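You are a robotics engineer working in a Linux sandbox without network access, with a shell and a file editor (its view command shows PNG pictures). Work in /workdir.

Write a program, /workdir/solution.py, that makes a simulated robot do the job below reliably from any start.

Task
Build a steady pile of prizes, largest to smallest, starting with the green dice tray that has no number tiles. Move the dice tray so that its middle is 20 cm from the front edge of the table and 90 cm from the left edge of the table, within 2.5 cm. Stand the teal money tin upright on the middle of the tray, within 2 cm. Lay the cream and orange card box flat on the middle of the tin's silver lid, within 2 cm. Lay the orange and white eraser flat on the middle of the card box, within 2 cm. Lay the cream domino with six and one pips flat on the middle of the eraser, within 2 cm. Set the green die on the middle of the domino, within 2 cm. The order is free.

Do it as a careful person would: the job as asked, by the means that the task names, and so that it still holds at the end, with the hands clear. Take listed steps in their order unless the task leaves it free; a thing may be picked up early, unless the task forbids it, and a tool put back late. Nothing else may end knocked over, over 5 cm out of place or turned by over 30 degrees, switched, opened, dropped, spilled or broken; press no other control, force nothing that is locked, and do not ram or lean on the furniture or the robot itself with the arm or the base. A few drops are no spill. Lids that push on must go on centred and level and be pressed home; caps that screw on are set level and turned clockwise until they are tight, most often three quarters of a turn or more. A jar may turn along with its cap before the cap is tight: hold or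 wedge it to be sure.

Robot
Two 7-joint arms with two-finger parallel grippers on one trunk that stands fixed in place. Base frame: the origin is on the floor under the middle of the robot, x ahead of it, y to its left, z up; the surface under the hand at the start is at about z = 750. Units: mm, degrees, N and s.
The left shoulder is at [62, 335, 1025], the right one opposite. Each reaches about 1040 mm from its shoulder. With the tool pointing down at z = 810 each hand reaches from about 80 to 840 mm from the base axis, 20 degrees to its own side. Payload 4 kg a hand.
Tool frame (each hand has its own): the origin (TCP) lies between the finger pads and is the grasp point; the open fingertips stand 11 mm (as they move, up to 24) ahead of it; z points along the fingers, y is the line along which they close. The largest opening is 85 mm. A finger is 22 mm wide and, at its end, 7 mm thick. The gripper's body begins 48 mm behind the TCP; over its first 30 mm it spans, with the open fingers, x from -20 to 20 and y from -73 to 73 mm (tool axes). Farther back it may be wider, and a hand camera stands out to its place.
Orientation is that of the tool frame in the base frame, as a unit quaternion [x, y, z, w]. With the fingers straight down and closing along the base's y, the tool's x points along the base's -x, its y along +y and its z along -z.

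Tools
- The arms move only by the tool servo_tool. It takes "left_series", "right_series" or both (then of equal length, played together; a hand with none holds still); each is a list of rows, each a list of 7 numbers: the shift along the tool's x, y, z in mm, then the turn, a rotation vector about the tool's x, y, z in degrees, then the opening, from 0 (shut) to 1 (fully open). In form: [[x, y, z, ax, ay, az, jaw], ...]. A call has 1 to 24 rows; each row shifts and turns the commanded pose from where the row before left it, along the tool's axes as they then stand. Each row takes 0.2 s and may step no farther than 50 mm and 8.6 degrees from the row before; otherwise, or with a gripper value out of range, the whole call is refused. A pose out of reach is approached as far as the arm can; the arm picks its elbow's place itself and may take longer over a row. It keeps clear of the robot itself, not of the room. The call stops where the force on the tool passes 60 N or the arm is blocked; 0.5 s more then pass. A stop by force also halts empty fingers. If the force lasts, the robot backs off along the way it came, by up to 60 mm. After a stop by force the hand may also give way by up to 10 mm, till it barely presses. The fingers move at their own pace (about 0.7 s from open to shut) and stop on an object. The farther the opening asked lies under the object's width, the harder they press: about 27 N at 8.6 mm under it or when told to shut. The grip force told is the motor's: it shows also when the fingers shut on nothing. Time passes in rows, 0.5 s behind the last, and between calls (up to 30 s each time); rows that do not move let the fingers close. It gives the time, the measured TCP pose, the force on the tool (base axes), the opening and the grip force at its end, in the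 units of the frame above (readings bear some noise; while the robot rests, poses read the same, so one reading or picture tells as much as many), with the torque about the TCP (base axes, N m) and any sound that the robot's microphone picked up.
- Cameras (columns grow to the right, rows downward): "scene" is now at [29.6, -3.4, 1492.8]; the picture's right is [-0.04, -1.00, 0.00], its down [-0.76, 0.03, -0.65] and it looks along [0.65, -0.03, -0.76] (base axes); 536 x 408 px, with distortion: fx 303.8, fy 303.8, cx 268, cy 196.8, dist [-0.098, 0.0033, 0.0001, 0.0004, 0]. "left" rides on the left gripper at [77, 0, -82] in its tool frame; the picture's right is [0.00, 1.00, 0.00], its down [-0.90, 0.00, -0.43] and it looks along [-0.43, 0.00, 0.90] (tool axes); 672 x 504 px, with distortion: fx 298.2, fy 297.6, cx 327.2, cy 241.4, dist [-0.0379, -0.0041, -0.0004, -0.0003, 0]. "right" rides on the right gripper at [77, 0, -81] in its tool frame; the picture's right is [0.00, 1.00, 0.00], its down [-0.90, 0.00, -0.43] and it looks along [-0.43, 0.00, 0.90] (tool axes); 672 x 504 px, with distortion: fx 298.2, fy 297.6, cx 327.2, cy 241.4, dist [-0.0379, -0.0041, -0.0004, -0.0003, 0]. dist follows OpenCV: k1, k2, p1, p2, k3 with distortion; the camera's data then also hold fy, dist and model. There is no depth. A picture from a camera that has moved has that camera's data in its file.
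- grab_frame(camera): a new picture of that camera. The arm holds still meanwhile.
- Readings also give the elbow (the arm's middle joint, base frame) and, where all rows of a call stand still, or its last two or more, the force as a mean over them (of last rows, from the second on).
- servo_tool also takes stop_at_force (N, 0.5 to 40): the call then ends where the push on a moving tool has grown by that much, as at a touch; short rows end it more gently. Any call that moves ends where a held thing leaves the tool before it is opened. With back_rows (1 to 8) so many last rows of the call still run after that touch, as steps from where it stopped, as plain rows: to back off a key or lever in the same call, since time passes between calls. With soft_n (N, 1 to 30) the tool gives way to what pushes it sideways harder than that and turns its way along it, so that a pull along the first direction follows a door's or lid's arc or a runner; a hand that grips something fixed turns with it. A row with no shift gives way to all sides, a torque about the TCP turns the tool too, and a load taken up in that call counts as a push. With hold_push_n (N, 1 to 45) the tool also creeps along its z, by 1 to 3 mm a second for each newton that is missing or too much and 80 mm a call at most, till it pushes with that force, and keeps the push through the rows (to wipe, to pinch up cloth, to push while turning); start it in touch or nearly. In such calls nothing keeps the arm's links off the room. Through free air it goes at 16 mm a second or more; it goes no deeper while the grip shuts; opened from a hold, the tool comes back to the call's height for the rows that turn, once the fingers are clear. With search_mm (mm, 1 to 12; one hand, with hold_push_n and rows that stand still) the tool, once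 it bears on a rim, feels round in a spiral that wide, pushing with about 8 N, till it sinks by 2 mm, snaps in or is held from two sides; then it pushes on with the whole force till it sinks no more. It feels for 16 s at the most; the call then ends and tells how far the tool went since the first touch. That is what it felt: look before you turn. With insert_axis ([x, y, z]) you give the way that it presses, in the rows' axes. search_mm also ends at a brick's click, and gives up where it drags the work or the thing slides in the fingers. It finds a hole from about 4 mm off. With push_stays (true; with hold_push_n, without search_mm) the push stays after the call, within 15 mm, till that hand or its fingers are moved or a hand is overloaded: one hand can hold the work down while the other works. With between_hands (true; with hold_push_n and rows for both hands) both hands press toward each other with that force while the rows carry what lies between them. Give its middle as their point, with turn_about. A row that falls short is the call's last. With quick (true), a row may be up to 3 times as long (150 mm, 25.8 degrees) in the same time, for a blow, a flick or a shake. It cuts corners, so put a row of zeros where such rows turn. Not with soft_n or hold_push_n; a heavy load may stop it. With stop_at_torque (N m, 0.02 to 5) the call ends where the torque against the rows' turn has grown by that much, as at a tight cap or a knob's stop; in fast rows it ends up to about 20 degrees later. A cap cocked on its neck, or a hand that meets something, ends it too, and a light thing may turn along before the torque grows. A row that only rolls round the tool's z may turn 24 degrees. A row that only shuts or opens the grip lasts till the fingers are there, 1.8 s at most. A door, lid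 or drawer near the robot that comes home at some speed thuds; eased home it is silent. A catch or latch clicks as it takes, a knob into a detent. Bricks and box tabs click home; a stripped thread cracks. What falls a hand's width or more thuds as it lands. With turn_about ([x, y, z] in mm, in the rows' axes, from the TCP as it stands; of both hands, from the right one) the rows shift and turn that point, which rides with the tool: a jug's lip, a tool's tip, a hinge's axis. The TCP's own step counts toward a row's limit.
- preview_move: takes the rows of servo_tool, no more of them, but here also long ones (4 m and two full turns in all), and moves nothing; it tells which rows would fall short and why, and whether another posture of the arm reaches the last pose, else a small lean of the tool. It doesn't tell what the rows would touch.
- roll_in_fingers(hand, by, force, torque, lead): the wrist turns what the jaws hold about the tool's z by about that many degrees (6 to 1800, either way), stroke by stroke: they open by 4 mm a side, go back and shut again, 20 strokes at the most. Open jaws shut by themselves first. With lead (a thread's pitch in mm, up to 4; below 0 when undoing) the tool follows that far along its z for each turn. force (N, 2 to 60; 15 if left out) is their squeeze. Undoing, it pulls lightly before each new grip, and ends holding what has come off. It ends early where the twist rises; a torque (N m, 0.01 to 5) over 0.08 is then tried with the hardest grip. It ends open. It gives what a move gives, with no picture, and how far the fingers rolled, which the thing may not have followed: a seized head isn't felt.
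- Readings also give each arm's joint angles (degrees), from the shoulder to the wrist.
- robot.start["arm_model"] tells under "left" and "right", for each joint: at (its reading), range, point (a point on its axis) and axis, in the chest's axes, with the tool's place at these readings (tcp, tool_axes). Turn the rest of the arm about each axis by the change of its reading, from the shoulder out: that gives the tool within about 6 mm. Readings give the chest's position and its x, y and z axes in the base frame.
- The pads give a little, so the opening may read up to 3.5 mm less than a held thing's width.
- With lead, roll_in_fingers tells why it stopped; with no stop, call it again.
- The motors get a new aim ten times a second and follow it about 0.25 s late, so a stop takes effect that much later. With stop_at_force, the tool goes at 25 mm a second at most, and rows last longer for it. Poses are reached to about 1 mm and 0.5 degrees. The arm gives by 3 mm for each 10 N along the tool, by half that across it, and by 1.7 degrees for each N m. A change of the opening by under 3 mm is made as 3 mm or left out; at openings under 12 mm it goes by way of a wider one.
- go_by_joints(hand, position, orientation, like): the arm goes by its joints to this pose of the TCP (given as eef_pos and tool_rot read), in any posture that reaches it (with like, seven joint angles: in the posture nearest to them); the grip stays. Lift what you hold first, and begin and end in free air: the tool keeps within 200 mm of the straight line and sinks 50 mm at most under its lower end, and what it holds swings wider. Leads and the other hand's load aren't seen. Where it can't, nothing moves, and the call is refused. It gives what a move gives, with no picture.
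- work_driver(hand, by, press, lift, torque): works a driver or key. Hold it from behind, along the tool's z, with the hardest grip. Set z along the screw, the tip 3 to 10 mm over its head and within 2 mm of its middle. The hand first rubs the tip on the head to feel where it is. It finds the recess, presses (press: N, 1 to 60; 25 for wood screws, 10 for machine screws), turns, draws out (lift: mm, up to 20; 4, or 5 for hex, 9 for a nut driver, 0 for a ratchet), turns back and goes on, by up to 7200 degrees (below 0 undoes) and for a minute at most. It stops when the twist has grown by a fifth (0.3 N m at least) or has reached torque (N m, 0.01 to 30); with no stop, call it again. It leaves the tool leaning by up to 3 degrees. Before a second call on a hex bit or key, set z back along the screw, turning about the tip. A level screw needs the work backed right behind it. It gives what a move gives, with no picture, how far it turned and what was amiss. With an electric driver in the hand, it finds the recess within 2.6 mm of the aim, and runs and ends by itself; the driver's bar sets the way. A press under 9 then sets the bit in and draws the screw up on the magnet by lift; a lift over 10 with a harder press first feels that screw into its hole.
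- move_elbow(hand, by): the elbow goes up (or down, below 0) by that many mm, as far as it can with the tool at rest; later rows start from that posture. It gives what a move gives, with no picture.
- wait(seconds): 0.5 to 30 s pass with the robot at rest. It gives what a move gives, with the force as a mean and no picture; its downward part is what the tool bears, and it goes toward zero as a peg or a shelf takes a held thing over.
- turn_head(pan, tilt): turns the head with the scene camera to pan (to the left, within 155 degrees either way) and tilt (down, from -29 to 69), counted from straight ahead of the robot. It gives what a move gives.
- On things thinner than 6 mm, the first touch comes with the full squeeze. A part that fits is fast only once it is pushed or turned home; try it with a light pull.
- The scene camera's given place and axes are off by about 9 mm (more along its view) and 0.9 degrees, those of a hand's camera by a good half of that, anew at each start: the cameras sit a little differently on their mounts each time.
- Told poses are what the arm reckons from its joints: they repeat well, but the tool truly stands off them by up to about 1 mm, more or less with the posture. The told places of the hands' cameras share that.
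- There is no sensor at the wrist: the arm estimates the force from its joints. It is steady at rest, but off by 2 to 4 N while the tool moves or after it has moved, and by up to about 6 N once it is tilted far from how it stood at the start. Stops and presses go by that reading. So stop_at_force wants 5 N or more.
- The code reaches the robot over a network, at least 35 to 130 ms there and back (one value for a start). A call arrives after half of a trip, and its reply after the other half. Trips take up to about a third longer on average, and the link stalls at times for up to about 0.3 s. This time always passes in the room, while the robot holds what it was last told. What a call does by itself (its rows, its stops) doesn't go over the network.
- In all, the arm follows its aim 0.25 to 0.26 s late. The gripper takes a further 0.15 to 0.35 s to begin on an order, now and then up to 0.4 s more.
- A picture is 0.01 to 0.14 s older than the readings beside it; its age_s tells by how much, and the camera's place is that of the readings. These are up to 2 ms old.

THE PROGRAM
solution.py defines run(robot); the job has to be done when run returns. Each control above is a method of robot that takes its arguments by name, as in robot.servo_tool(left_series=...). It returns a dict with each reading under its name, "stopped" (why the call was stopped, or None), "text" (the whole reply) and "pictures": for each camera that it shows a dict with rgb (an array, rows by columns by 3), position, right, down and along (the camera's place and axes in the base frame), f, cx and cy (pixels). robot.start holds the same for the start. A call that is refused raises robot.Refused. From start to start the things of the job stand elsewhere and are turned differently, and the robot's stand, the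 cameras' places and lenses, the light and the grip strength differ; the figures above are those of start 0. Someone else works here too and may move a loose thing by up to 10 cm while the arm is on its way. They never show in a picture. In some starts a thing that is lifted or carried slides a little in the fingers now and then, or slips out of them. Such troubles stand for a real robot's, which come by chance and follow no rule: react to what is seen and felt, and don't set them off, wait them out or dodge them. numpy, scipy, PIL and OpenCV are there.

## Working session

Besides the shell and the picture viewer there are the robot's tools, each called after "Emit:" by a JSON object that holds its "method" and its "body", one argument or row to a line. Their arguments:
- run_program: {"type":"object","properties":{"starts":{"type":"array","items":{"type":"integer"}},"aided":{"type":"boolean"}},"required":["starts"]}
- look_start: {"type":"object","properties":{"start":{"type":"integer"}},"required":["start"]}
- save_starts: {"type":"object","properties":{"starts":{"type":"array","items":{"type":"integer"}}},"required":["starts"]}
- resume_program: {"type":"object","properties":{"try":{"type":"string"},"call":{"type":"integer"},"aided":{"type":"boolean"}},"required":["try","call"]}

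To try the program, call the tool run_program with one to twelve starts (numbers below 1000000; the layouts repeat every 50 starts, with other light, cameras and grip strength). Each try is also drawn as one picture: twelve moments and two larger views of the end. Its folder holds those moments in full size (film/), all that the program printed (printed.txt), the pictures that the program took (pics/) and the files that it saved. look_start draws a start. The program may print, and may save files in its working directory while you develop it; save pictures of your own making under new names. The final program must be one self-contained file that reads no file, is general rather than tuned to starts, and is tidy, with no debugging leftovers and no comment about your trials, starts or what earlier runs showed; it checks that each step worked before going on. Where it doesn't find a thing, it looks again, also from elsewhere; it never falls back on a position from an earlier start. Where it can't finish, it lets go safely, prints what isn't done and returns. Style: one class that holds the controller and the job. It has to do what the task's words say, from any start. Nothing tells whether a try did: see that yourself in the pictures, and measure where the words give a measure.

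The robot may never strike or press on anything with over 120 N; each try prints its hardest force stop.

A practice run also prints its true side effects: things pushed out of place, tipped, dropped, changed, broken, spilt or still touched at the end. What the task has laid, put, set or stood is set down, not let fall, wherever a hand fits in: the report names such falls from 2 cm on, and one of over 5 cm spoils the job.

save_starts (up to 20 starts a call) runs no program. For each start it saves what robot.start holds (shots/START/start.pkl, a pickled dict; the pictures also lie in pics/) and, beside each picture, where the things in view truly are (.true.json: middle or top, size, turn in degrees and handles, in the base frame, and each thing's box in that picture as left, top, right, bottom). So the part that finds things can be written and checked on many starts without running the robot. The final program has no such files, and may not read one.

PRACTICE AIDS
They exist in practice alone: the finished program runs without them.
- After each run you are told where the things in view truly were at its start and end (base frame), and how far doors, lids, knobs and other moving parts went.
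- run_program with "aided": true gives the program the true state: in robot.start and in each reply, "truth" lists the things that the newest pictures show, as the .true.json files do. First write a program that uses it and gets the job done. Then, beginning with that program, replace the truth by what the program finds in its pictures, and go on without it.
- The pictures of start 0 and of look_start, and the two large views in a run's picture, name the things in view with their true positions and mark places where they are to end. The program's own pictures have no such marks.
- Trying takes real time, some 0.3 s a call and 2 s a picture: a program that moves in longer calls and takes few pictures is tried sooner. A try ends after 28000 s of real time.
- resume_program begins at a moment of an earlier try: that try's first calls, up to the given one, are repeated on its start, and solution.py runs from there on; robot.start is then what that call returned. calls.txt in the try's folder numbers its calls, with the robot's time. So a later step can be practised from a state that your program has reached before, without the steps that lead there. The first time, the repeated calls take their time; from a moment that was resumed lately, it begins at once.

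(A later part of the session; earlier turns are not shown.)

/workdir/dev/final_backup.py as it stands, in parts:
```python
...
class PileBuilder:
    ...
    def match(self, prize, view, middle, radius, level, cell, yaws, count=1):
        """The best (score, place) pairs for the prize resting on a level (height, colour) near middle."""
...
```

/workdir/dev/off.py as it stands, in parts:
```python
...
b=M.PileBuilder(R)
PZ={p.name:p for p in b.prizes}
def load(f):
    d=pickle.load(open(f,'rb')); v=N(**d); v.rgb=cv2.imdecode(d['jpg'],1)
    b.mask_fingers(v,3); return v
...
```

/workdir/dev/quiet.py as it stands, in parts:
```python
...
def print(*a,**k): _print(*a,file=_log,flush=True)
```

```bash
cd /workdir; for s in 209 222; do echo "=== $s"; awk '/^DROP/{f=1} f' runs/043_start$s/log.txt | grep -v "^  cmd\|^  NOTE" | cut -c1-260 | awk '/^spot domino/ && /None/ {n++; if(n%10>1) next} {print}' | head -90; done
```

```text
=== 209
DROP domino 68 {'name': 'domino', 'centre': [596.0, 79.0, 760.0], 'size': [48.0, 24.0, 8.0], 'yaw': 90.0, 'tilt': 180, 'foot_top_z': [756.0, 764.0]}
transfer domino False
spot domino v 43 None [(0.32, 750), (0.39, 756), (0.33, 846), (0.28, 866), (0.27, 878), (0.38, 788)] err None ([596.0, 79.0, 760.0], 180)
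spot domino v 47 None [(0.29, 756)] err None ([596.0, 79.0, 760.0], 180)
upset domino v 47 [597.5  70.  756.  -90. ] {'name': 'domino', 'centre': [596.0, 79.0, 760.0], 'size': [48.0, 24.0, 8.0], 'yaw': 90.0, 'tilt': 180, 'foot_top_z': [756.0, 764.0]}
aside eraser
spot eraser v 48 [569.2   6.3 866.    0. ] [(0.63, 750), (0.57, 756), (0.89, 846), (0.92, 866), (0.73, 788)] err [ 0.2  0.3 -1. ] ([569.0, 6.0, 872.0], 0)
spot dice tray v 48 [566.    1.7 750.    0. ] [(0.68, 750)] err [ 2.  -0.3  0. ] ([564.0, 2.0, 769.0], 0)
grasp eraser left (0, 0, 0, 62) yaw 0 tilt 0 gap 85.0 cost 28 risk 0 [569.2   6.3 866.    0. ] [635.  242.5 750.    0. ]
spot eraser v 49 [569.8   7.  866.    1. ] [(0.93, 866)] err [0.8 1.  0. ] ([569.0, 6.0, 872.0], 0)
spot eraser v 50 [569.8   6.3 866.    2. ] [(0.91, 866)] err [0.8 0.3 1. ] ([569.0, 6.0, 872.0], 0)
spot eraser v 51 [575.8   6.3 866.   -5. ] [(0.83, 866)] err [ 6.8  0.3 -6. ] ([569.0, 6.0, 872.0], 0)
pick eraser True
transfer eraser True
spot eraser v 52 [635.  242.5 750.   -1. ] [(0.88, 750), (0.49, 756), (0.44, 846), (0.52, 866), (0.55, 788)] err [1.  0.5 0. ] ([634.0, 242.0, 756.0], 0)
aside domino
spot domino v 53 None [(0.31, 750), (0.4, 756), (0.25, 846), (0.28, 866), (0.37, 788)] err None ([596.0, 79.0, 760.0], 180)
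spot domino v 57 None [(0.29, 756)] err None ([596.0, 79.0, 760.0], 180)
upset domino v 57 [597.5  70.  756.  -90. ] {'name': 'domino', 'centre': [596.0, 79.0, 760.0], 'size': [48.0, 24.0, 8.0], 'yaw': 90.0, 'tilt': 180, 'foot_top_z': [756.0, 764.0]}
aside card box
spot card box v 58 [569.3   5.  846.    0. ] [(0.41, 750), (0.46, 756), (0.71, 846), (0.57, 788)] err [1.3 0.  0. ] ([568.0, 5.0, 857.0], 0)
spot dice tray v 58 [566.   3. 750.   0.] [(0.68, 750)] err [2. 1. 0.] ([564.0, 2.0, 769.0], 0)
grasp card box right (0, 0, 0, 68) yaw 0 tilt 0 gap 85.0 cost 28 risk 0 [569.3   5.  846.    0. ] [ 637.5 -262.5  750.     0. ]
spot card box v 59 [567.7   5.  846.    0. ] [(0.68, 846)] err [-0.3  0.   0. ] ([568.0, 5.0, 857.0], 0)
spot card box v 60 [566.8   5.  846.    0. ] [(0.66, 846)] err [-1.2  0.   0. ] ([568.0, 5.0, 857.0], 0)
spot card box v 61 [566.8   5.  846.    0. ] [(0.62, 846)] err [-1.2  0.   0. ] ([568.0, 5.0, 857.0], 0)
pick card box True
transfer card box True
spot card box v 62 [ 637.5 -260.8  750.     0. ] [(0.82, 750), (0.55, 756), (0.32, 846), (0.48, 788)] err [-0.5  0.2  0. ] ([638.0, -261.0, 760.0], 0)
aside domino
spot domino v 63 None [(0.33, 750), (0.39, 756), (0.29, 846), (0.43, 788)] err None ([596.0, 79.0, 760.0], 180)
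spot domino v 67 None [(0.36, 756)] err None ([596.0, 79.0, 760.0], 180)
upset domino v 67 [596.4  69.5 756.   36.3] {'name': 'domino', 'centre': [596.0, 79.0, 760.0], 'size': [48.0, 24.0, 8.0], 'yaw': 90.0, 'tilt': 180, 'foot_top_z': [756.0, 764.0]}
aside money tin
spot money tin v 68 [566.    2.5 756.    0. ] [(0.4, 750), (0.77, 756), (0.59, 788)] err [-1.   0.5  0. ] ([567.0, 2.0, 841.0], 0)
spot dice tray v 68 [564.7   1.7 750.    0. ] [(0.73, 750)] err [ 0.7 -0.3  0. ] ([564.0, 2.0, 769.0], 0)
grasp money tin left (0, 0, 90, 75) yaw 270 tilt 0 gap 85.0 cost 41 risk 0 [566.    2.5 756.    0. ] [737.5 385.  750.    0. ]
spot money tin v 69 [568.5   3.3 756.    0. ] [(0.66, 756)] err [1.5 1.3 0. ] ([567.0, 2.0, 841.0], 0)
spot money tin v 70 [568.5   3.3 756.   -1. ] [(0.57, 756)] err [ 1.5  1.3 -1. ] ([567.0, 2.0, 841.0], 0)
spot money tin v 71 [568.5   4.2 756.   -1. ] [(0.4, 756)] err [ 1.5  2.2 -1. ] ([567.0, 2.0, 841.0], 0)
pick money tin True
transfer money tin True
spot money tin v 72 [738.3 386.7 750.    0. ] [(0.79, 750)] err [1.3 1.7 0. ] ([737.0, 385.0, 835.0], 0)
aside domino
spot domino v 73 None [(0.28, 750), (0.45, 756), (0.37, 788)] err None ([596.0, 79.0, 760.0], 180)
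spot domino v 77 None [(0.64, 756)] err None ([596.0, 79.0, 760.0], 180)
upset domino v 77 [597.6  69.  756.   -7.9] {'name': 'domino', 'centre': [596.0, 79.0, 760.0], 'size': [48.0, 24.0, 8.0], 'yaw': 90.0, 'tilt': 180, 'foot_top_z': [756.0, 764.0]}
slide domino inf ('left', 345, 0, 0, array([597.6,  69. , 767.2,  -7.9]), array([546.7,  48.4, 767.2,  -7.9]))
spot domino v 78 None [(0.23, 750), (0.44, 756), (0.37, 788)] err None ([552.0, 61.0, 760.0], 180)
spot domino v 82 None [(0.75, 756)] err None ([552.0, 61.0, 760.0], 180)
upset domino v 82 [553.2  60.9 756.    0.7] {'name': 'domino', 'centre': [552.0, 61.0, 760.0], 'size': [48.0, 24.0, 8.0], 'yaw': 90.0, 'tilt': 180, 'foot_top_z': [756.0, 764.0]}
slide domino inf ('left', 330, 0, 0, array([553.2,  60.9, 767.2,   0.7]), array([608.1,  61.6, 767.2,   0.7]))
spot domino v 83 None [(0.24, 750), (0.41, 756), (0.37, 788)] err None ([603.0, 62.0, 760.0], 180)
spot domino v 87 None [(0.7, 756)] err None ([603.0, 62.0, 760.0], 180)
upset domino v 87 [603.9  62.1 756.    0.1] {'name': 'domino', 'centre': [603.0, 62.0, 760.0], 'size': [48.0, 24.0, 8.0], 'yaw': 90.0, 'tilt': 180, 'foot_top_z': [756.0, 764.0]}
slide domino inf ('left', 315, 0, 0, array([603.9,  62.1, 767.2,   0.1]), array([548.9,  62. , 767.2,   0.1]))
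spot domino v 88 None [(0.23, 750), (0.44, 756), (0.36, 788)] err None ([555.0, 62.0, 760.0], 180)
spot domino v 92 None [(0.74, 756)] err None ([555.0, 62.0, 760.0], 180)
upset domino v 92 [556.2  61.3 756.    0.1] {'name': 'domino', 'centre': [555.0, 62.0, 760.0], 'size': [48.0, 24.0, 8.0], 'yaw': 90.0, 'tilt': 180, 'foot_top_z': [756.0, 764.0]}
slide domino inf ('right', 30, 0, 0, array([556.2,  61.3, 767.2,   0.1]), array([611.2,  61.4, 767.2,   0.1]))
spot domino v 93 None [(0.24, 750), (0.4, 756), (0.37, 788)] err None ([603.0, 63.0, 760.0], 180)
spot domino v 97 None [(0.68, 756)] err None ([603.0, 63.0, 760.0], 180)
upset domino v 97 [604.1  60.1 756.   -0.6] {'name': 'domino', 'centre': [603.0, 63.0, 760.0], 'size': [48.0, 24.0, 8.0], 'yaw': 90.0, 'tilt': 180, 'foot_top_z': [756.0, 764.0]}
slide domino inf ('right', 45, 0, 0, array([604.1,  60.1, 767.2,  -0.6]), array([549.1,  60.7, 767.2,  -0.6]))
spot domino v 98 None [(0.23, 750), (0.41, 756), (0.36, 788)] err None ([554.0, 63.0, 760.0], 180)
spot domino v 102 None [(0.72, 756)] err None ([554.0, 63.0, 760.0], 180)
upset domino v 102 [554.5  61.1 756.    0.2] {'name': 'domino', 'centre': [554.0, 63.0, 760.0], 'size': [48.0, 24.0, 8.0], 'yaw': 89.0, 'tilt': 180, 'foot_top_z': [756.0, 764.0]}
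slide domino inf ('left', 0, 0, 0, array([554.5,  61.1, 767.2,   0.2]), array([609.5,  61.3, 767.2,   0.2]))
spot domino v 103 None [(0.24, 750), (0.41, 756), (0.37, 788)] err None ([608.0, 62.0, 760.0], 180)
spot domino v 107 None [(0.7, 756)] err None ([608.0, 62.0, 760.0], 180)
upset domino v 107 [608.9  62.  756.   -0.3] {'name': 'domino', 'centre': [608.0, 62.0, 760.0], 'size': [48.0, 24.0, 8.0], 'yaw': 89.0, 'tilt': 180, 'foot_top_z': [756.0, 764.0]}
slide domino inf ('left', 0, 0, 0, array([608.9,  62. , 767.2,  -0.3]), array([553.9,  62.3, 767.2,  -0.3]))
spot domino v 108 None [(0.22, 750), (0.42, 756), (0.35, 788)] err None ([561.0, 62.0, 760.0], 180)
spot domino v 112 None [(0.72, 756)] err None ([561.0, 62.0, 760.0], 180)
upset domino v 112 [561.4  61.4 756.    0.4] {'name': 'domino', 'centre': [561.0, 62.0, 760.0], 'size': [48.0, 24.0, 8.0], 'yaw': 89.0, 'tilt': 180, 'foot_top_z': [756.0, 764.0]}
slide domino inf ('left', 300, 0, 0, array([561.4,  61.4, 767.2,   0.4]), array([616.4,  61.8, 767.2,   0.4]))
spot domino v 113 None [(0.23, 750), (0.41, 756), (0.37, 788)] err None ([610.0, 62.0, 760.0], 180)
spot domino v 117 None [(0.71, 756)] err None ([610.0, 62.0, 760.0], 180)
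upset domino v 117 [610.5  61.6 756.    2.8] {'name': 'domino', 'centre': [610.0, 62.0, 760.0], 'size': [48.0, 24.0, 8.0], 'yaw': 89.0, 'tilt': 180, 'foot_top_z': [756.0, 764.0]}
spot domino v 118 None [(0.24, 750), (0.42, 756), (0.38, 788)] err None ([610.0, 62.0, 760.0], 180)
spot domino v 122 None [(0.7, 756)] err None ([610.0, 62.0, 760.0], 180)
upset domino v 122 [611.   61.7 756.    1. ] {'name': 'domino', 'centre': [610.0, 62.0, 760.0], 'size': [48.0, 24.0, 8.0], 'yaw': 89.0, 'tilt': 180, 'foot_top_z': [756.0, 764.0]}
spot domino v 123 None [(0.24, 750), (0.42, 756), (0.38, 788)] err None ([610.0, 62.0, 760.0], 180)
spot domino v 127 None [(0.71, 756)] err None ([610.0, 62.0, 760.0], 180)
upset domino v 127 [610.9  60.8 756.   -0.2] {'name': 'domino', 'centre': [610.0, 62.0, 760.0], 'size': [48.0, 24.0, 8.0], 'yaw': 89.0, 'tilt': 180, 'foot_top_z': [756.0, 764.0]}
spot money tin v 128 [737.5 386.7 750.    0. ] [(0.79, 750)] err [0.5 1.7 0. ] ([737.0, 385.0, 835.0], 0)
lies money tin False [171.5 385.   -6. ]
spot dice tray v 129 [566.    1.7 750.    0. ] [(0.74, 750)] err [2.  0.7 0. ] ([564.0, 1.0, 769.0], 0)
lies dice tray True [ 0.  -1.3  0. ]
grasp money tin left (0, 0, 90, 75) yaw 270 tilt 0 gap 85.0 cost 41 risk 0 [737.5 386.7 750.    0. ] [566.    1.7 756.    0. ]
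=== 222
DROP domino 54 {'name': 'domino', 'centre': [660.0, 43.0, 768.0], 'size': [48.0, 24.0, 8.0], 'yaw': -69.0, 'tilt': 90, 'foot_top_z': [756.0, 780.0]}
transfer domino False
spot domino v 40 None [(0.33, 750), (0.3, 756), (0.27, 846), (0.27, 866), (0.26, 878), (0.35, 788)] err None ([660.0, 43.0, 768.0], 90)
spot domino v 44 None [(0.05, 866)] err None ([660.0, 43.0, 768.0], 90)
upset domino v 44 [665.5  32.7 866.   12.7] {'name': 'domino', 'centre': [660.0, 43.0, 768.0], 'size': [48.0, 24.0, 8.0], 'yaw': -69.0, 'tilt': 90, 'foot_top_z': [756.0, 780.0]}
aside eraser
spot eraser v 45 [618.5   3.5 866.   -1. ] [(0.65, 750), (0.59, 756), (0.9, 846), (0.95, 866), (0.72, 788)] err [ 0.5  0.5 -1. ] ([618.0, 3.0, 872.0], 0)
spot dice tray v 45 [616.   1. 750.   0.] [(0.77, 750)] err [0. 1. 0.] ([616.0, 0.0, 769.0], 0)
grasp eraser left (0, 0, 0, 62) yaw 0 tilt 0 gap 85.0 cost 29 risk 0 [618.5   3.5 866.   -1. ] [635. 240. 750.   0.]
spot eraser v 46 [619.8   3.5 866.    1. ] [(0.86, 866)] err [1.8 0.5 1. ] ([618.0, 3.0, 872.0], 0)
spot eraser v 47 [619.8   3.5 866.    1. ] [(0.82, 866)] err [1.8 0.5 1. ] ([618.0, 3.0, 872.0], 0)
spot eraser v 48 [619.8   3.5 866.    1. ] [(0.81, 866)] err [1.8 0.5 1. ] ([618.0, 3.0, 872.0], 0)
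pick eraser True
transfer eraser True
spot eraser v 49 [633.7 240.  750.   -1. ] [(0.93, 750), (0.62, 756), (0.47, 846), (0.46, 866), (0.71, 788)] err [0.7 0.  0. ] ([633.0, 240.0, 756.0], 0)
aside domino
spot domino v 50 None [(0.31, 750), (0.29, 756), (0.31, 846), (0.36, 866), (0.35, 788)] err None ([660.0, 43.0, 768.0], 90)
spot domino v 54 None [(0.06, 866)] err None ([660.0, 43.0, 768.0], 90)
upset domino v 54 [665.   32.1 866.    9.8] {'name': 'domino', 'centre': [660.0, 43.0, 768.0], 'size': [48.0, 24.0, 8.0], 'yaw': -69.0, 'tilt': 90, 'foot_top_z': [756.0, 780.0]}
slide domino inf ('left', 315, 10, 0, array([665. ,  32.1, 877.2,   9.8]), array([610.8,  22.8, 877.2,   9.8]))
spot domino v 55 None [(0.31, 750), (0.3, 756), (0.31, 846), (0.34, 866), (0.34, 788)] err None ([660.0, 43.0, 768.0], 90)
spot domino v 59 None [(0.1, 866)] err None ([660.0, 43.0, 768.0], 90)
upset domino v 59 [665.3  33.  866.   11.2] {'name': 'domino', 'centre': [660.0, 43.0, 768.0], 'size': [48.0, 24.0, 8.0], 'yaw': -69.0, 'tilt': 90, 'foot_top_z': [756.0, 780.0]}
slide domino inf ('left', 345, 10, 0, array([665.3,  33. , 877.2,  11.2]), array([611.3,  22.3, 877.2,  11.2]))
spot domino v 60 None [(0.31, 750), (0.29, 756), (0.29, 846), (0.35, 866), (0.35, 788)] err None ([660.0, 43.0, 768.0], 90)
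spot domino v 64 None [(0.1, 866)] err None ([660.0, 43.0, 768.0], 90)
upset domino v 64 [665.2  34.3 866.   10.4] {'name': 'domino', 'centre': [660.0, 43.0, 768.0], 'size': [48.0, 24.0, 8.0], 'yaw': -69.0, 'tilt': 90, 'foot_top_z': [756.0, 780.0]}
slide domino inf ('right', 15, 15, 0, array([665.2,  34.3, 877.2,  10.4]), array([611.1,  24.4, 877.2,  10.4]))
spot domino v 65 None [(0.3, 750), (0.3, 756), (0.33, 846), (0.35, 866), (0.36, 788)] err None ([660.0, 43.0, 768.0], 90)
spot domino v 69 None [(0.11, 866)] err None ([660.0, 43.0, 768.0], 90)
upset domino v 69 [665.4  34.9 866.   13.3] {'name': 'domino', 'centre': [660.0, 43.0, 768.0], 'size': [48.0, 24.0, 8.0], 'yaw': -69.0, 'tilt': 90, 'foot_top_z': [756.0, 780.0]}
slide domino inf ('left', 285, 10, 0, array([665.4,  34.9, 877.2,  13.3]), array([611.9,  22.2, 877.2,  13.3]))
spot domino v 70 None [(0.31, 750), (0.3, 756), (0.3, 846), (0.37, 866), (0.35, 788)] err None ([660.0, 43.0, 768.0], 90)
spot domino v 74 None [(0.06, 866)] err None ([660.0, 43.0, 768.0], 90)
upset domino v 74 [665.1  32.8 866.   11. ] {'name': 'domino', 'centre': [660.0, 43.0, 768.0], 'size': [48.0, 24.0, 8.0], 'yaw': -69.0, 'tilt': 90, 'foot_top_z': [756.0, 780.0]}
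slide domino inf ('left', 315, 20, 0, array([665.1,  32.8, 877.2,  11. ]), array([611.1,  22.3, 877.2,  11. ]))
spot domino v 75 None [(0.31, 750), (0.3, 756), (0.29, 846), (0.34, 866), (0.36, 788)] err None ([660.0, 43.0, 768.0], 90)
spot domino v 79 None [(0.1, 866)] err None ([660.0, 43.0, 768.0], 90)
upset domino v 79 [665.2  33.5 866.    9.9] {'name': 'domino', 'centre': [660.0, 43.0, 768.0], 'size': [48.0, 24.0, 8.0], 'yaw': -69.0, 'tilt': 90, 'foot_top_z': [756.0, 780.0]}
slide domino inf ('right', 45, 15, 0, array([665.2,  33.5, 877.2,   9.9]), array([611.1,  24.1, 877.2,   9.9]))
spot domino v 80 None [(0.31, 750), (0.3, 756), (0.32, 846), (0.37, 866), (0.33, 788)] err None ([660.0, 43.0, 768.0], 90)
spot domino v 84 None [(0.33, 756)] err None ([660.0, 43.0, 768.0], 90)
upset domino v 84 [554.5  -5.9 756.   -0.8] {'name': 'domino', 'centre': [660.0, 43.0, 768.0], 'size': [48.0, 24.0, 8.0], 'yaw': -69.0, 'tilt': 90, 'foot_top_z': [756.0, 780.0]}
aside card box
spot card box v 85 [614.3   0.2 846.    0. ] [(0.38, 750), (0.44, 756), (0.68, 846), (0.52, 788)] err [0.3 0.2 0. ] ([614.0, 0.0, 857.0], 0)
spot dice tray v 85 [617.3   1.  750.    0. ] [(0.77, 750)] err [1.3 1.  0. ] ([616.0, 0.0, 769.0], 0)
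grasp card box right (0, 0, 0, 68) yaw 0 tilt 0 gap 85.0 cost 29 risk 0 [614.3   0.2 846.    0. ] [ 640. -265.  750.    0.]
spot card box v 86 [614.3   1.  846.    0. ] [(0.62, 846)] err [0.3 1.  0. ] ([614.0, 0.0, 857.0], 0)
spot card box v 87 [613.5   1.  846.    0. ] [(0.63, 846)] err [-0.5  1.   0. ] ([614.0, 0.0, 857.0], 0)
spot card box v 88 [613.5   1.  846.    0. ] [(0.65, 846)] err [-0.5  1.   0. ] ([614.0, 0.0, 857.0], 0)
pick card box True
transfer card box True
spot card box v 89 [ 641.7 -263.3  750.     0. ] [(0.82, 750), (0.54, 756), (0.27, 846), (0.44, 788)] err [1.7 2.7 0. ] ([640.0, -266.0, 760.0], 0)
aside domino
spot domino v 90 None [(0.22, 750), (0.29, 756), (0.41, 846), (0.3, 788)] err None ([660.0, 43.0, 768.0], 90)
upset domino v 94 [554.5  -5.9 756.   -0.8] {'name': 'domino', 'centre': [660.0, 43.0, 768.0], 'size': [48.0, 24.0, 8.0], 'yaw': -69.0, 'tilt': 90, 'foot_top_z': [756.0, 780.0]}
cand domino [array([ 632.2, -278.5,  750. ,   90. ]), array([908.3, 151.7, 750. , 165. ]), array([623.3, 220.3, 750. ,  90. ])] 12.4
cand domino [array([623.8, 220. , 750. ,  90. ]), array([905.3, 152.4, 750. , 150. ]), array([599.9, 907.6, 750. ,  90. ])] 13.2
spot domino v 123 None [(0.41, 750)] err None ([660.0, 43.0, 768.0], 90)
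spot domino v 124 None [(0.23, 750)] err None ([660.0, 43.0, 768.0], 90)
cand domino [array([911.5, 151. , 750. , 165. ]), array([ 607.5, -240.7,  750. ,  270. ]), array([633.6, 209.9, 750. , 180. ])] 12.2
cand domino [array([911.5, 151. , 750. , 165. ]), array([ 607.5, -240.7,  750. ,  270. ]), array([633.6, 209.9, 750. , 180. ])] 12.6
cand domino [array([905.3, 152.4, 750. , 150. ]), array([623.8, 219.7, 750. ,  90. ]), array([ 595.4, -244.8,  750. ,    0. ])] 14.6
spot domino v 157 None [(0.34, 750), (0.16, 756), (0.39, 846), (0.35, 788)] err None ([660.0, 43.0, 768.0], 90)
cand domino [array([908.8, 149.4, 750. , 165. ]), array([ 598. , -245.4,  750. ,    0. ]), array([634.3, 211.3, 750. , 180. ])] 12.1
spot domino v 170 None [(0.41, 750)] err None ([660.0, 43.0, 768.0], 90)
spot card box v 173 [ 640.8 -263.3  750.     0. ] [(0.82, 750), (0.54, 756), (0.27, 846), (0.44, 788)] err [0.8 2.7 0. ] ([640.0, -266.0, 760.0], 0)
lies card box False [  23.2 -266.   -96. ]
spot money tin v 174 [617.7   2.7 756.    0. ] [(0.46, 750), (0.85, 756), (0.63, 788)] err [0.7 2.7 0. ] ([617.0, 0.0, 841.0], 0)
spot dice tray v 174 [617.3   2.3 750.    0. ] [(0.84, 750)] err [1.3 2.3 0. ] ([616.0, 0.0, 769.0], 0)
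lies money tin True [1.7 1.7 0. ]
grasp card box right (0, 0, 0, 68) yaw 0 tilt 0 gap 85.0 cost 29 risk 0 [ 640.8 -263.3  750.     0. ] [617.7   2.7 846.    0. ]
spot card box v 175 [ 640.8 -263.3  750.     0. ] [(0.74, 750)] err [0.8 2.7 0. ] ([640.0, -266.0, 760.0], 0)
spot card box v 176 [ 640.8 -264.2  750.     0. ] [(0.74, 750)] err [0.8 1.8 0. ] ([640.0, -266.0, 760.0], 0)
spot card box v 177 [ 640.8 -264.2  750.     0. ] [(0.73, 750)] err [0.8 1.8 0. ] ([640.0, -266.0, 760.0], 0)
pick card box True
transfer card box True
spot card box v 178 [617.7   3.5 846.    0. ] [(0.37, 750), (0.43, 756), (0.67, 846), (0.51, 788)] err [0.7 2.5 0. ] ([617.0, 1.0, 857.0], 0)
spot dice tray v 178 [617.3   2.3 750.    0. ] [(0.79, 750)] err [1.3 2.3 0. ] ([616.0, 0.0, 769.0], 0)
lies card box True [0.  0.8 0. ]
spot eraser v 179 [633.7 240.7 750.   -1. ] [(0.93, 750), (0.62, 756), (0.48, 846), (0.46, 866), (0.71, 788)] err [0.7 0.7 0. ] ([633.0, 240.0, 756.0], 0)
lies eraser False [  16.   237.2 -116. ]
spot card box v 180 [617.7   1.8 846.    0. ] [(0.39, 750), (0.44, 756), (0.68, 846), (0.52, 788)] err [0.7 0.8 0. ] ([617.0, 1.0, 857.0], 0)
spot dice tray v 180 [617.3   1.  750.    0. ] [(0.78, 750)] err [1.3 1.  0. ] ([616.0, 0.0, 769.0], 0)
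lies card box True [ 0.  -0.8  0. ]
grasp eraser left (0, 0, 0, 62) yaw 0 tilt 0 gap 85.0 cost 29 risk 0 [633.7 240.7 750.   -1. ] [617.7   1.8 866.    0. ]
spot eraser v 181 [633.7 240.  750.   -1. ] [(0.85, 750)] err [0.7 0.  0. ] ([633.0, 240.0, 756.0], 0)
spot eraser v 182 [633.7 240.  750.   -1. ] [(0.82, 750)] err [0.7 0.  0. ] ([633.0, 240.0, 756.0], 0)
spot eraser v 183 [633.7 240.  750.   -1. ] [(0.8, 750)] err [0.7 0.  0. ] ([633.0, 240.0, 756.0], 0)
pick eraser True
```

```bash
cd /workdir; cat dev/off.py; cat > dev/vs.py <<'EOF'
import sys, pickle, cv2, numpy as np
d=sys.argv[1]; ns=[int(a) for a in sys.argv[3:]]
T=[]
for n in ns:
    v=pickle.load(open(f'{d}/v{n:03d}.pkl','rb')); im=cv2.imdecode(v['jpg'],1)[...,::-1].copy()
    im=cv2.resize(im[40:400,96:576],(480,360)); cv2.putText(im,str(n),(4,20),0,0.7,(0,255,255),2); T.append(im)
while len(T)%4: T.append(np.zeros_like(T[0]))
cv2.imwrite(sys.argv[2],np.vstack([np.hstack(T[i:i+4]) for i in range(0,len(T),4)]))
EOF
python3 dev/vs.py runs/043_start209 /tmp/a.png 43 44 45 46 73 74 75 76 77 78 83 88
```

```text
import sys; sys.path.insert(0,'/workdir/dev')
import numpy as np, main as M, pickle, cv2, glob
from types import SimpleNamespace as N
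np.set_printoptions(suppress=True,precision=1,linewidth=200)
class R:
    start={'left_finger_gap':85,'right_finger_gap':85}
b=M.PileBuilder(R)
PZ={p.name:p for p in b.prizes}
def load(f):
    d=pickle.load(open(f,'rb')); v=N(**d); v.rgb=cv2.imdecode(d['jpg'],1)
    b.mask_fingers(v,3); return v
def setpile(v):
    b.pile=[]
    for n,p in v.pile: PZ[n].place=p; b.pile.append(PZ[n])
def crop(v,c,z,half=60,cell=.5):
    n=int(half/cell); return b.plan_view(v,v.rgb,np.array(c,float),(n,n),cell,z)[::-1,::-1,::-1].copy()
def sheet(ims,cols,out='/workdir/v/m1.png'):
    while len(ims)%cols: ims.append(np.zeros_like(ims[0]))
    cv2.imwrite(out,np.vstack([np.hstack(ims[i:i+cols]) for i in range(0,len(ims),cols)]))
```

View /tmp/a.png

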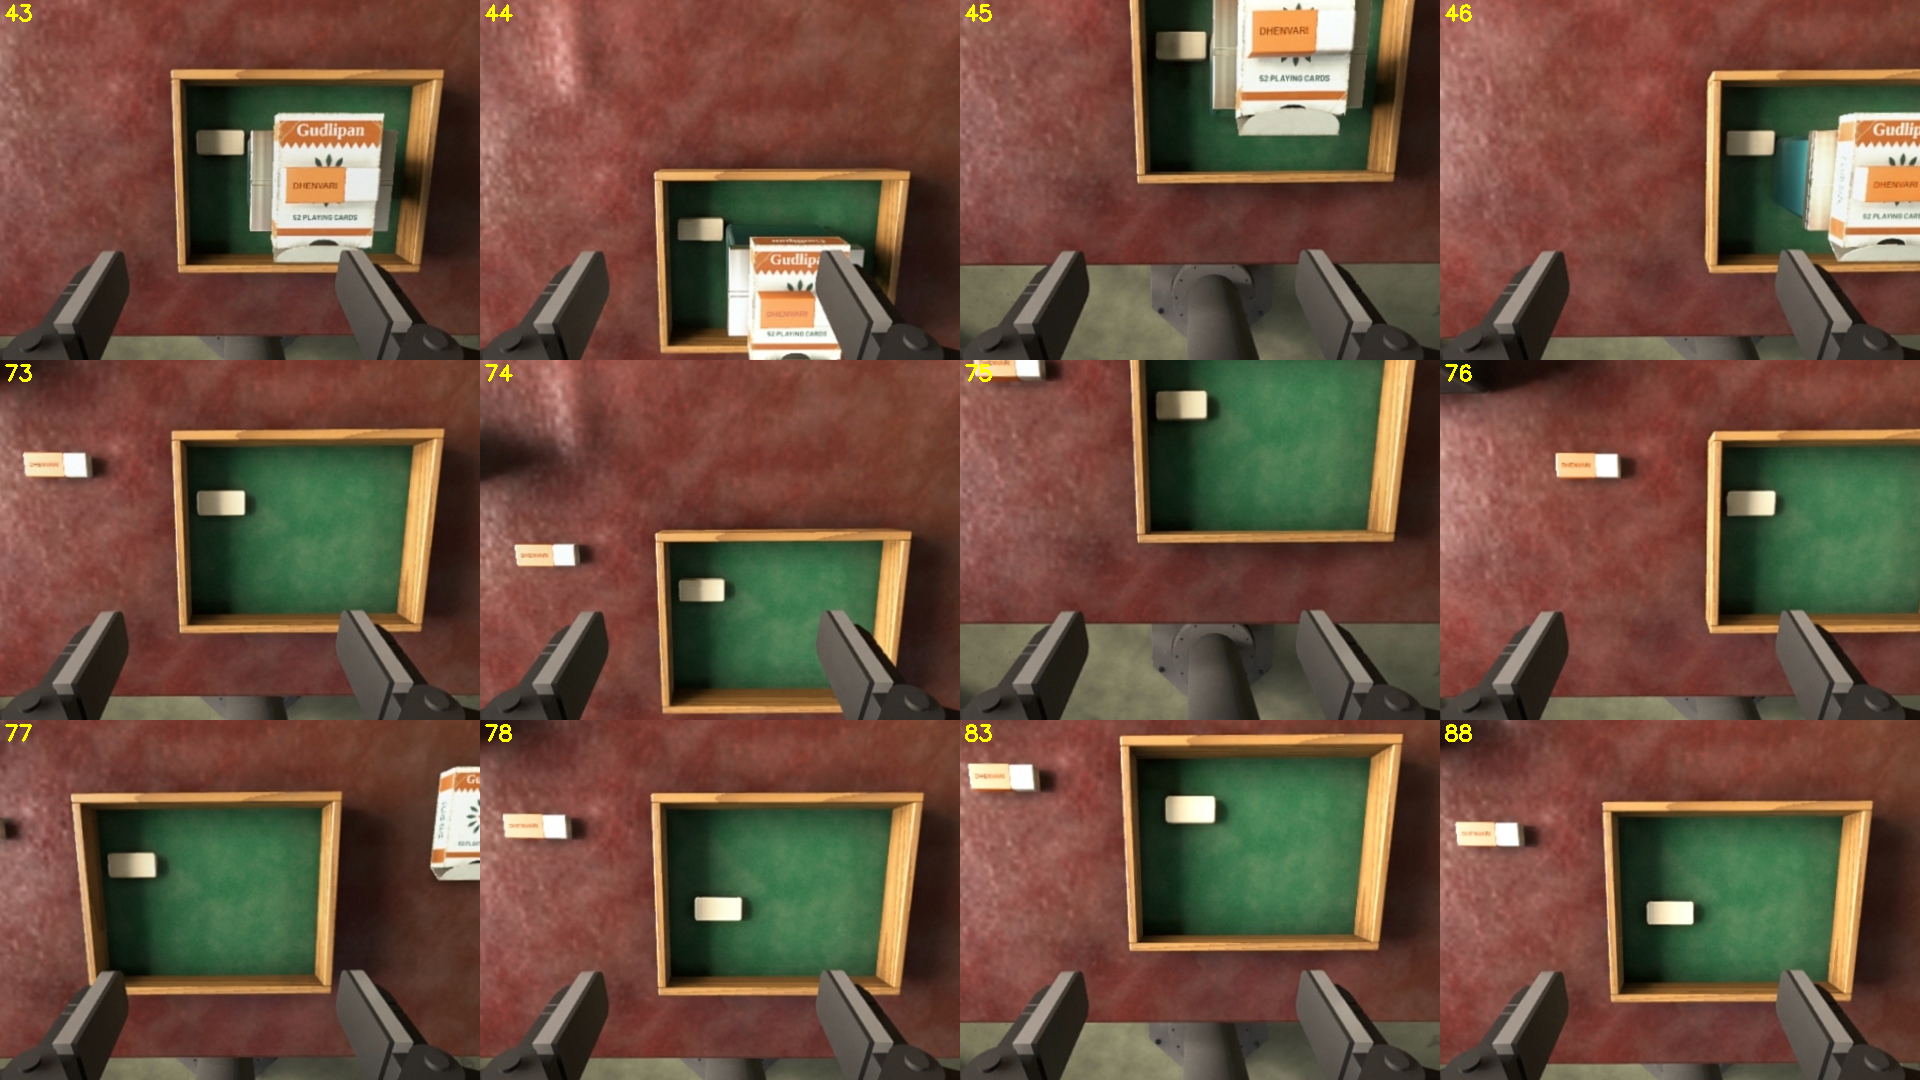

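```bash
cd /workdir; cat > /tmp/bl.py <<'EOF'
import sys; sys.path.insert(0,'/workdir/dev')
from off import *
import itertools
from multiprocessing import Pool
d=PZ['domino']
def blank(inner=None): return N(**dict(vars(d),face=d.back,inner=inner))
def score(p,v,c,level):
    (_,pl),=b.match(p,v,c,15,level,p.grain,np.arange(0,180,10))
    (s,pl),=b.match(p,v,pl,4*p.grain,level,p.grain/3,pl[3]+np.arange(-8,8.1,1))
    return s,pl
def job(f):
    v=load(f); t=v.T.get('domino')
    if not t or v.tool[0][2]<880: return
    c=np.array([*t['centre'][:2],0,0.])
    z=t['foot_top_z'][0]
    if t['tilt']<3 and z<753 or z>800: return
    if np.linalg.norm(v.origin[:2]-c[:2])>200: return
    level=(750.,M.LEATHER) if z<753 else (756.,M.FELT)
    s,pl=score(blank(),v,c,level); s2,_=score(d,v,c,level)
    return f[5:17],tuple(t['centre']),t['tilt'],level[0],len(v.pile),round(float(s),2),round(float(s2),2),round(float(np.linalg.norm(pl[:2]-c[:2])),1)
if __name__=='__main__':
    fs=sorted(glob.glob('runs/028_*/v*.pkl')+glob.glob('runs/043_*/v*.pkl')+glob.glob('runs/02[0-5]_*/v*.pkl'))
    with Pool(4) as p: o=[x for x in p.map(job,fs,8) if x]
    for k,g in itertools.groupby(o,key=lambda x:x[:5]):
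        g=list(g); print(k,'blank',[x[5] for x in g][:7],'face',max(x[6] for x in g),'err',[x[7] for x in g][:5])
EOF
nproc; OMP_NUM_THREADS=1 timeout 550 python3 /tmp/bl.py
```

```text
2
('020_start223', (599.0, 34.0, 768.0), 90, 756.0, 4) blank [0.24, 0.25, 0.24, 0.24, 0.21, 0.27, 0.24] face 0.18 err [3.8, 5.0, 5.0, 5.0, 8.0]
('023_start211', (576.0, 74.0, 760.0), 0, 756.0, 4) blank [0.68, 0.69, 0.7, 0.49, 0.69, 0.69, 0.69] face 0.77 err [2.1, 1.6, 1.6, 6.5, 1.6]
('023_start217', (609.0, 69.0, 768.0), 90, 756.0, 4) blank [0.52, 0.33, 0.33, 0.33, 0.53, 0.12, 0.21] face 0.33 err [7.2, 21.2, 20.6, 21.5, 4.5]
('025_start211', (583.0, 81.0, 760.0), 0, 756.0, 4) blank [0.52, 0.64] face 0.44 err [4.0, 2.2]
('025_start211', (571.0, 88.0, 760.0), 0, 756.0, 4) blank [0.63] face 0.37 err [1.1]
('025_start217', (620.0, 57.0, 760.0), 0, 756.0, 4) blank [0.68, 0.5] face 0.76 err [1.0, 1.4]
('025_start217', (620.0, 57.0, 760.0), 0, 756.0, 3) blank [0.26, 0.73, 0.74, 0.74, 0.54] face 0.83 err [2.5, 2.1, 2.2, 2.2, 3.4]
('025_start217', (620.0, 57.0, 760.0), 0, 756.0, 2) blank [0.26, 0.69, 0.7, 0.66] face 0.79 err [4.0, 0.5, 0.7, 1.0]
('025_start217', (622.0, 8.0, 760.0), 0, 756.0, 2) blank [0.73, 0.76] face 0.78 err [1.1, 1.6]
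('025_start217', (622.0, 9.0, 760.0), 0, 756.0, 2) blank [0.76] face 0.78 err [1.6]
('025_start220', (564.0, 152.0, 781.0), 72, 756.0, 4) blank [0.27, 0.29, 0.26, 0.37, 0.24, 0.29, 0.38] face 0.28 err [4.6, 2.2, 4.5, 9.7, 4.3]
('025_start220', (564.0, 152.0, 781.0), 72, 756.0, 3) blank [0.29, 0.31, 0.31, 0.31, 0.31, 0.31, 0.31] face 0.29 err [2.7, 2.1, 1.1, 1.1, 1.0]
('025_start223', (724.0, 55.0, 754.0), 180, 750.0, 4) blank [0.9, 0.89, 0.91, 0.92, 0.87, 0.89, 0.91] face 0.48 err [1.1, 1.1, 1.4, 1.4, 1.1]
('028_start202', (618.0, 30.0, 760.0), 0, 756.0, 4) blank [0.8, 0.79] face 0.81 err [1.1, 0.7]
('028_start203', (627.0, -45.0, 760.0), 0, 756.0, 4) blank [0.72, 0.59] face 0.36 err [1.1, 0.7]
('028_start203', (627.0, -45.0, 760.0), 0, 756.0, 3) blank [0.29, 0.72, 0.74, 0.75, 0.3, 0.33, 0.28] face 0.38 err [1.6, 0.5, 0.5, 1.0, 1.1]
('028_start203', (627.0, -45.0, 760.0), 0, 756.0, 2) blank [0.28, 0.7, 0.71, 0.67] face 0.36 err [1.4, 1.0, 0.5, 1.1]
('028_start203', (627.0, -45.0, 760.0), 0, 756.0, 1) blank [0.5, 0.46, 0.79, 0.8] face 0.39 err [1.8, 0.0, 1.0, 1.0]
('028_start206', (545.0, 29.0, 760.0), 180, 756.0, 4) blank [0.64, 0.69, 0.62, 0.73, 0.77, 0.18] face 0.38 err [0.5, 1.0, 0.7, 1.1, 1.1]
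('028_start206', (545.0, 29.0, 760.0), 180, 756.0, 3) blank [0.52, 0.37, 0.31, 0.28, 0.51, 0.11, 0.1] face 0.38 err [0.7, 2.2, 18.6, 18.6, 1.8]
('028_start206', (545.0, 29.0, 760.0), 180, 756.0, 2) blank [0.51, 0.32, 0.28, 0.74, 0.75, 0.68, 0.73] face 0.37 err [1.4, 3.0, 17.0, 1.5, 1.6]
('028_start206', (545.0, 29.0, 760.0), 180, 756.0, 1) blank [0.5, 0.26, 0.8, 0.81, 0.78, 0.8, 0.8] face 0.4 err [2.5, 22.8, 1.4, 1.1, 1.8]
('028_start207', (581.0, -14.0, 760.0), 180, 756.0, 4) blank [0.79, 0.79, 0.64, 0.18, 0.8, 0.8] face 0.39 err [1.1, 0.7, 2.1, 22.8, 0.7]
('028_start207', (683.0, -194.0, 754.0), 180, 750.0, 4) blank [0.86] face 0.43 err [0.5]
('028_start213', (574.0, 72.0, 760.0), 180, 756.0, 4) blank [0.6, 0.69, 0.57, 0.5, 0.71, 0.57] face 0.39 err [2.2, 1.8, 2.7, 1.8, 1.5]
('028_start213', (574.0, 72.0, 760.0), 180, 756.0, 3) blank [0.47, 0.64, 0.65, 0.62, 0.74, 0.61, 0.51] face 0.4 err [2.5, 1.8, 2.1, 2.1, 2.1]
('028_start213', (574.0, 72.0, 760.0), 180, 756.0, 2) blank [0.47, 0.67, 0.69, 0.62, 0.7, 0.53, 0.51] face 0.39 err [2.1, 1.8, 1.4, 2.7, 1.4]
('028_start213', (574.0, 72.0, 760.0), 180, 756.0, 1) blank [0.52, 0.69, 0.77, 0.71, 0.68, 0.77, 0.78] face 0.41 err [1.6, 1.0, 2.0, 3.0, 1.6]
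('028_start213', (531.0, 50.0, 760.0), 180, 756.0, 1) blank [0.82, 0.82, 0.82, 0.83, 0.83] face 0.41 err [1.8, 2.2, 1.8, 1.6, 2.1]
('028_start213', (719.0, 55.0, 754.0), 180, 750.0, 1) blank [0.91, 0.9, 0.9] face 0.43 err [1.1, 0.7, 1.1]
('028_start213', (719.0, 55.0, 754.0), 180, 750.0, 3) blank [0.87] face 0.45 err [2.5]
('028_start213', (719.0, 55.0, 754.0), 180, 750.0, 4) blank [0.91] face 0.44 err [1.6]
('028_start222', (660.0, 74.0, 760.0), 0, 756.0, 4) blank [0.73, 0.65] face 0.43 err [0.5, 1.6]
('043_start203', (633.0, -2.0, 760.0), 180, 756.0, 4) blank [0.7, 0.71, 0.46, 0.41, 0.72, 0.72] face 0.45 err [1.1, 1.0, 3.2, 0.0, 1.6]
('043_start203', (633.0, -2.0, 760.0), 180, 756.0, 3) blank [0.5, 0.74, 0.75, 0.75, 0.51, 0.27, 0.35] face 0.4 err [0.7, 1.0, 1.0, 1.0, 0.5]
('043_start203', (633.0, -2.0, 760.0), 180, 756.0, 2) blank [0.5, 0.7, 0.7, 0.66, 0.45, 0.45, 0.68] face 0.38 err [0.7, 1.0, 0.5, 1.1, 3.0]
('043_start203', (633.0, -2.0, 760.0), 180, 756.0, 1) blank [0.62, 0.51, 0.8, 0.59, 0.77, 0.79, 0.8] face 0.44 err [2.1, 1.6, 1.0, 2.7, 1.0]
('043_start203', (747.0, 148.0, 754.0), 180, 750.0, 1) blank [0.87, 0.87, 0.87, 0.85, 0.84] face 0.52 err [0.5, 1.1, 1.4, 1.8, 1.4]
('043_start203', (747.0, 148.0, 754.0), 180, 750.0, 3) blank [0.87] face 0.42 err [1.6]
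('043_start203', (747.0, 148.0, 754.0), 180, 750.0, 4) blank [0.9] face 0.43 err [1.1]
('043_start209', (596.0, 79.0, 760.0), 180, 756.0, 4) blank [0.63, 0.52, 0.6, 0.43, 0.51, 0.19] face 0.44 err [1.8, 2.5, 1.8, 2.5, 2.1]
('043_start209', (596.0, 79.0, 760.0), 180, 756.0, 3) blank [0.35, 0.4, 0.43, 0.44, 0.45, 0.54, 0.59] face 0.42 err [3.4, 2.5, 1.8, 1.8, 10.1]
('043_start209', (596.0, 79.0, 760.0), 180, 756.0, 2) blank [0.36, 0.37, 0.37, 0.52, 0.58, 0.41, 0.46] face 0.41 err [4.3, 1.1, 0.7, 1.1, 0.5]
('043_start209', (596.0, 79.0, 760.0), 180, 756.0, 1) blank [0.33, 0.18, 0.65, 0.65, 0.58, 0.56, 0.63] face 0.45 err [2.5, 22.5, 1.6, 1.4, 2.0]
('043_start209', (552.0, 61.0, 760.0), 180, 756.0, 1) blank [0.74, 0.72, 0.72, 0.73, 0.74] face 0.44 err [1.4, 0.7, 1.6, 1.1, 1.4]
('043_start209', (603.0, 62.0, 760.0), 180, 756.0, 1) blank [0.7, 0.71, 0.71, 0.7, 0.7] face 0.42 err [1.6, 1.1, 2.0, 1.6, 1.6]
('043_start209', (555.0, 62.0, 760.0), 180, 756.0, 1) blank [0.73, 0.73, 0.71, 0.72, 0.73] face 0.44 err [1.1, 0.5, 1.5, 1.1, 1.0]
('043_start209', (603.0, 63.0, 760.0), 180, 756.0, 1) blank [0.67, 0.67, 0.65, 0.66, 0.68] face 0.4 err [0.5, 0.0, 0.5, 1.1, 0.7]
('043_start209', (554.0, 63.0, 760.0), 180, 756.0, 1) blank [0.7, 0.71, 0.69, 0.66, 0.71] face 0.43 err [0.0, 0.7, 0.5, 1.1, 0.5]
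('043_start209', (608.0, 62.0, 760.0), 180, 756.0, 1) blank [0.7, 0.71, 0.71, 0.71, 0.69] face 0.42 err [1.6, 1.1, 2.0, 1.6, 1.6]
('043_start209', (561.0, 62.0, 760.0), 180, 756.0, 1) blank [0.72, 0.73, 0.71, 0.72, 0.71] face 0.43 err [0.7, 0.5, 1.0, 0.7, 0.7]
('043_start209', (610.0, 62.0, 760.0), 180, 756.0, 1) blank [0.71, 0.7, 0.71, 0.71, 0.7, 0.71, 0.71] face 0.42 err [1.0, 0.7, 1.5, 1.8, 1.1]
('043_start209', (610.0, 62.0, 760.0), 180, 756.0, 0) blank [0.7] face 0.42 err [1.1]
('043_start209', (611.0, 62.0, 760.0), 180, 756.0, 1) blank [0.5, 0.48] face 0.31 err [2.5, 1.8]
('043_start209', (611.0, 63.0, 760.0), 180, 756.0, 2) blank [0.35] face 0.26 err [1.8]
('043_start209', (611.0, 63.0, 760.0), 180, 756.0, 3) blank [0.58] face 0.36 err [2.2]
('043_start209', (611.0, 63.0, 760.0), 180, 756.0, 2) blank [0.37] face 0.28 err [2.5]
('043_start209', (611.0, 63.0, 760.0), 180, 756.0, 3) blank [0.38] face 0.28 err [2.9]
('043_start209', (611.0, 63.0, 760.0), 180, 756.0, 4) blank [0.59, 0.63, 0.4, 0.61, 0.41] face 0.4 err [1.6, 0.7, 3.6, 1.1, 1.8]
('043_start219', (675.0, 70.0, 760.0), 0, 756.0, 4) blank [0.54, 0.53, 0.49, 0.36, 0.6, 0.32] face 0.63 err [1.0, 0.7, 1.5, 0.7, 0.7]
('043_start219', (675.0, 70.0, 760.0), 0, 756.0, 3) blank [0.32, 0.58, 0.6, 0.59, 0.58, 0.57, 0.49] face 0.65 err [2.1, 1.1, 0.7, 1.1, 1.4]
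('043_start219', (675.0, 70.0, 760.0), 0, 756.0, 2) blank [0.31, 0.55, 0.55, 0.59] face 0.64 err [2.2, 1.1, 1.0, 0.5]
('043_start222', (660.0, 43.0, 768.0), 90, 756.0, 4) blank [0.44, 0.33, 0.4, 0.33, 0.34, 0.29] face 0.25 err [1.4, 4.6, 6.0, 10.7, 0.7]
('043_start222', (660.0, 43.0, 768.0), 90, 756.0, 3) blank [0.31, 0.25, 0.28, 0.31, 0.43, 0.35, 0.4] face 0.23 err [21.1, 3.0, 7.9, 7.6, 1.6]
('043_start222', (660.0, 43.0, 768.0), 90, 756.0, 2) blank [0.25, 0.36, 0.38, 0.32, 0.36, 0.0, 0.34] face 0.26 err [7.0, 8.7, 6.7, 25.4, 17.9]
('043_start222', (660.0, 43.0, 768.0), 90, 756.0, 1) blank [0.4] face 0.27 err [5.8]
('043_start222', (660.0, 43.0, 768.0), 90, 756.0, 2) blank [0.29] face 0.21 err [19.9]
('043_start222', (660.0, 43.0, 768.0), 90, 756.0, 3) blank [0.43] face 0.21 err [1.8]
('043_start222', (660.0, 43.0, 768.0), 90, 756.0, 2) blank [0.31] face 0.23 err [20.9]
('043_start222', (660.0, 43.0, 768.0), 90, 756.0, 3) blank [0.3] face 0.23 err [20.4]
('043_start222', (660.0, 43.0, 768.0), 90, 756.0, 4) blank [0.42, 0.44, 0.0, 0.3, 0.48, 0.49, 0.36] face 0.25 err [2.7, 1.8, 29.7, 11.5, 3.2]
```

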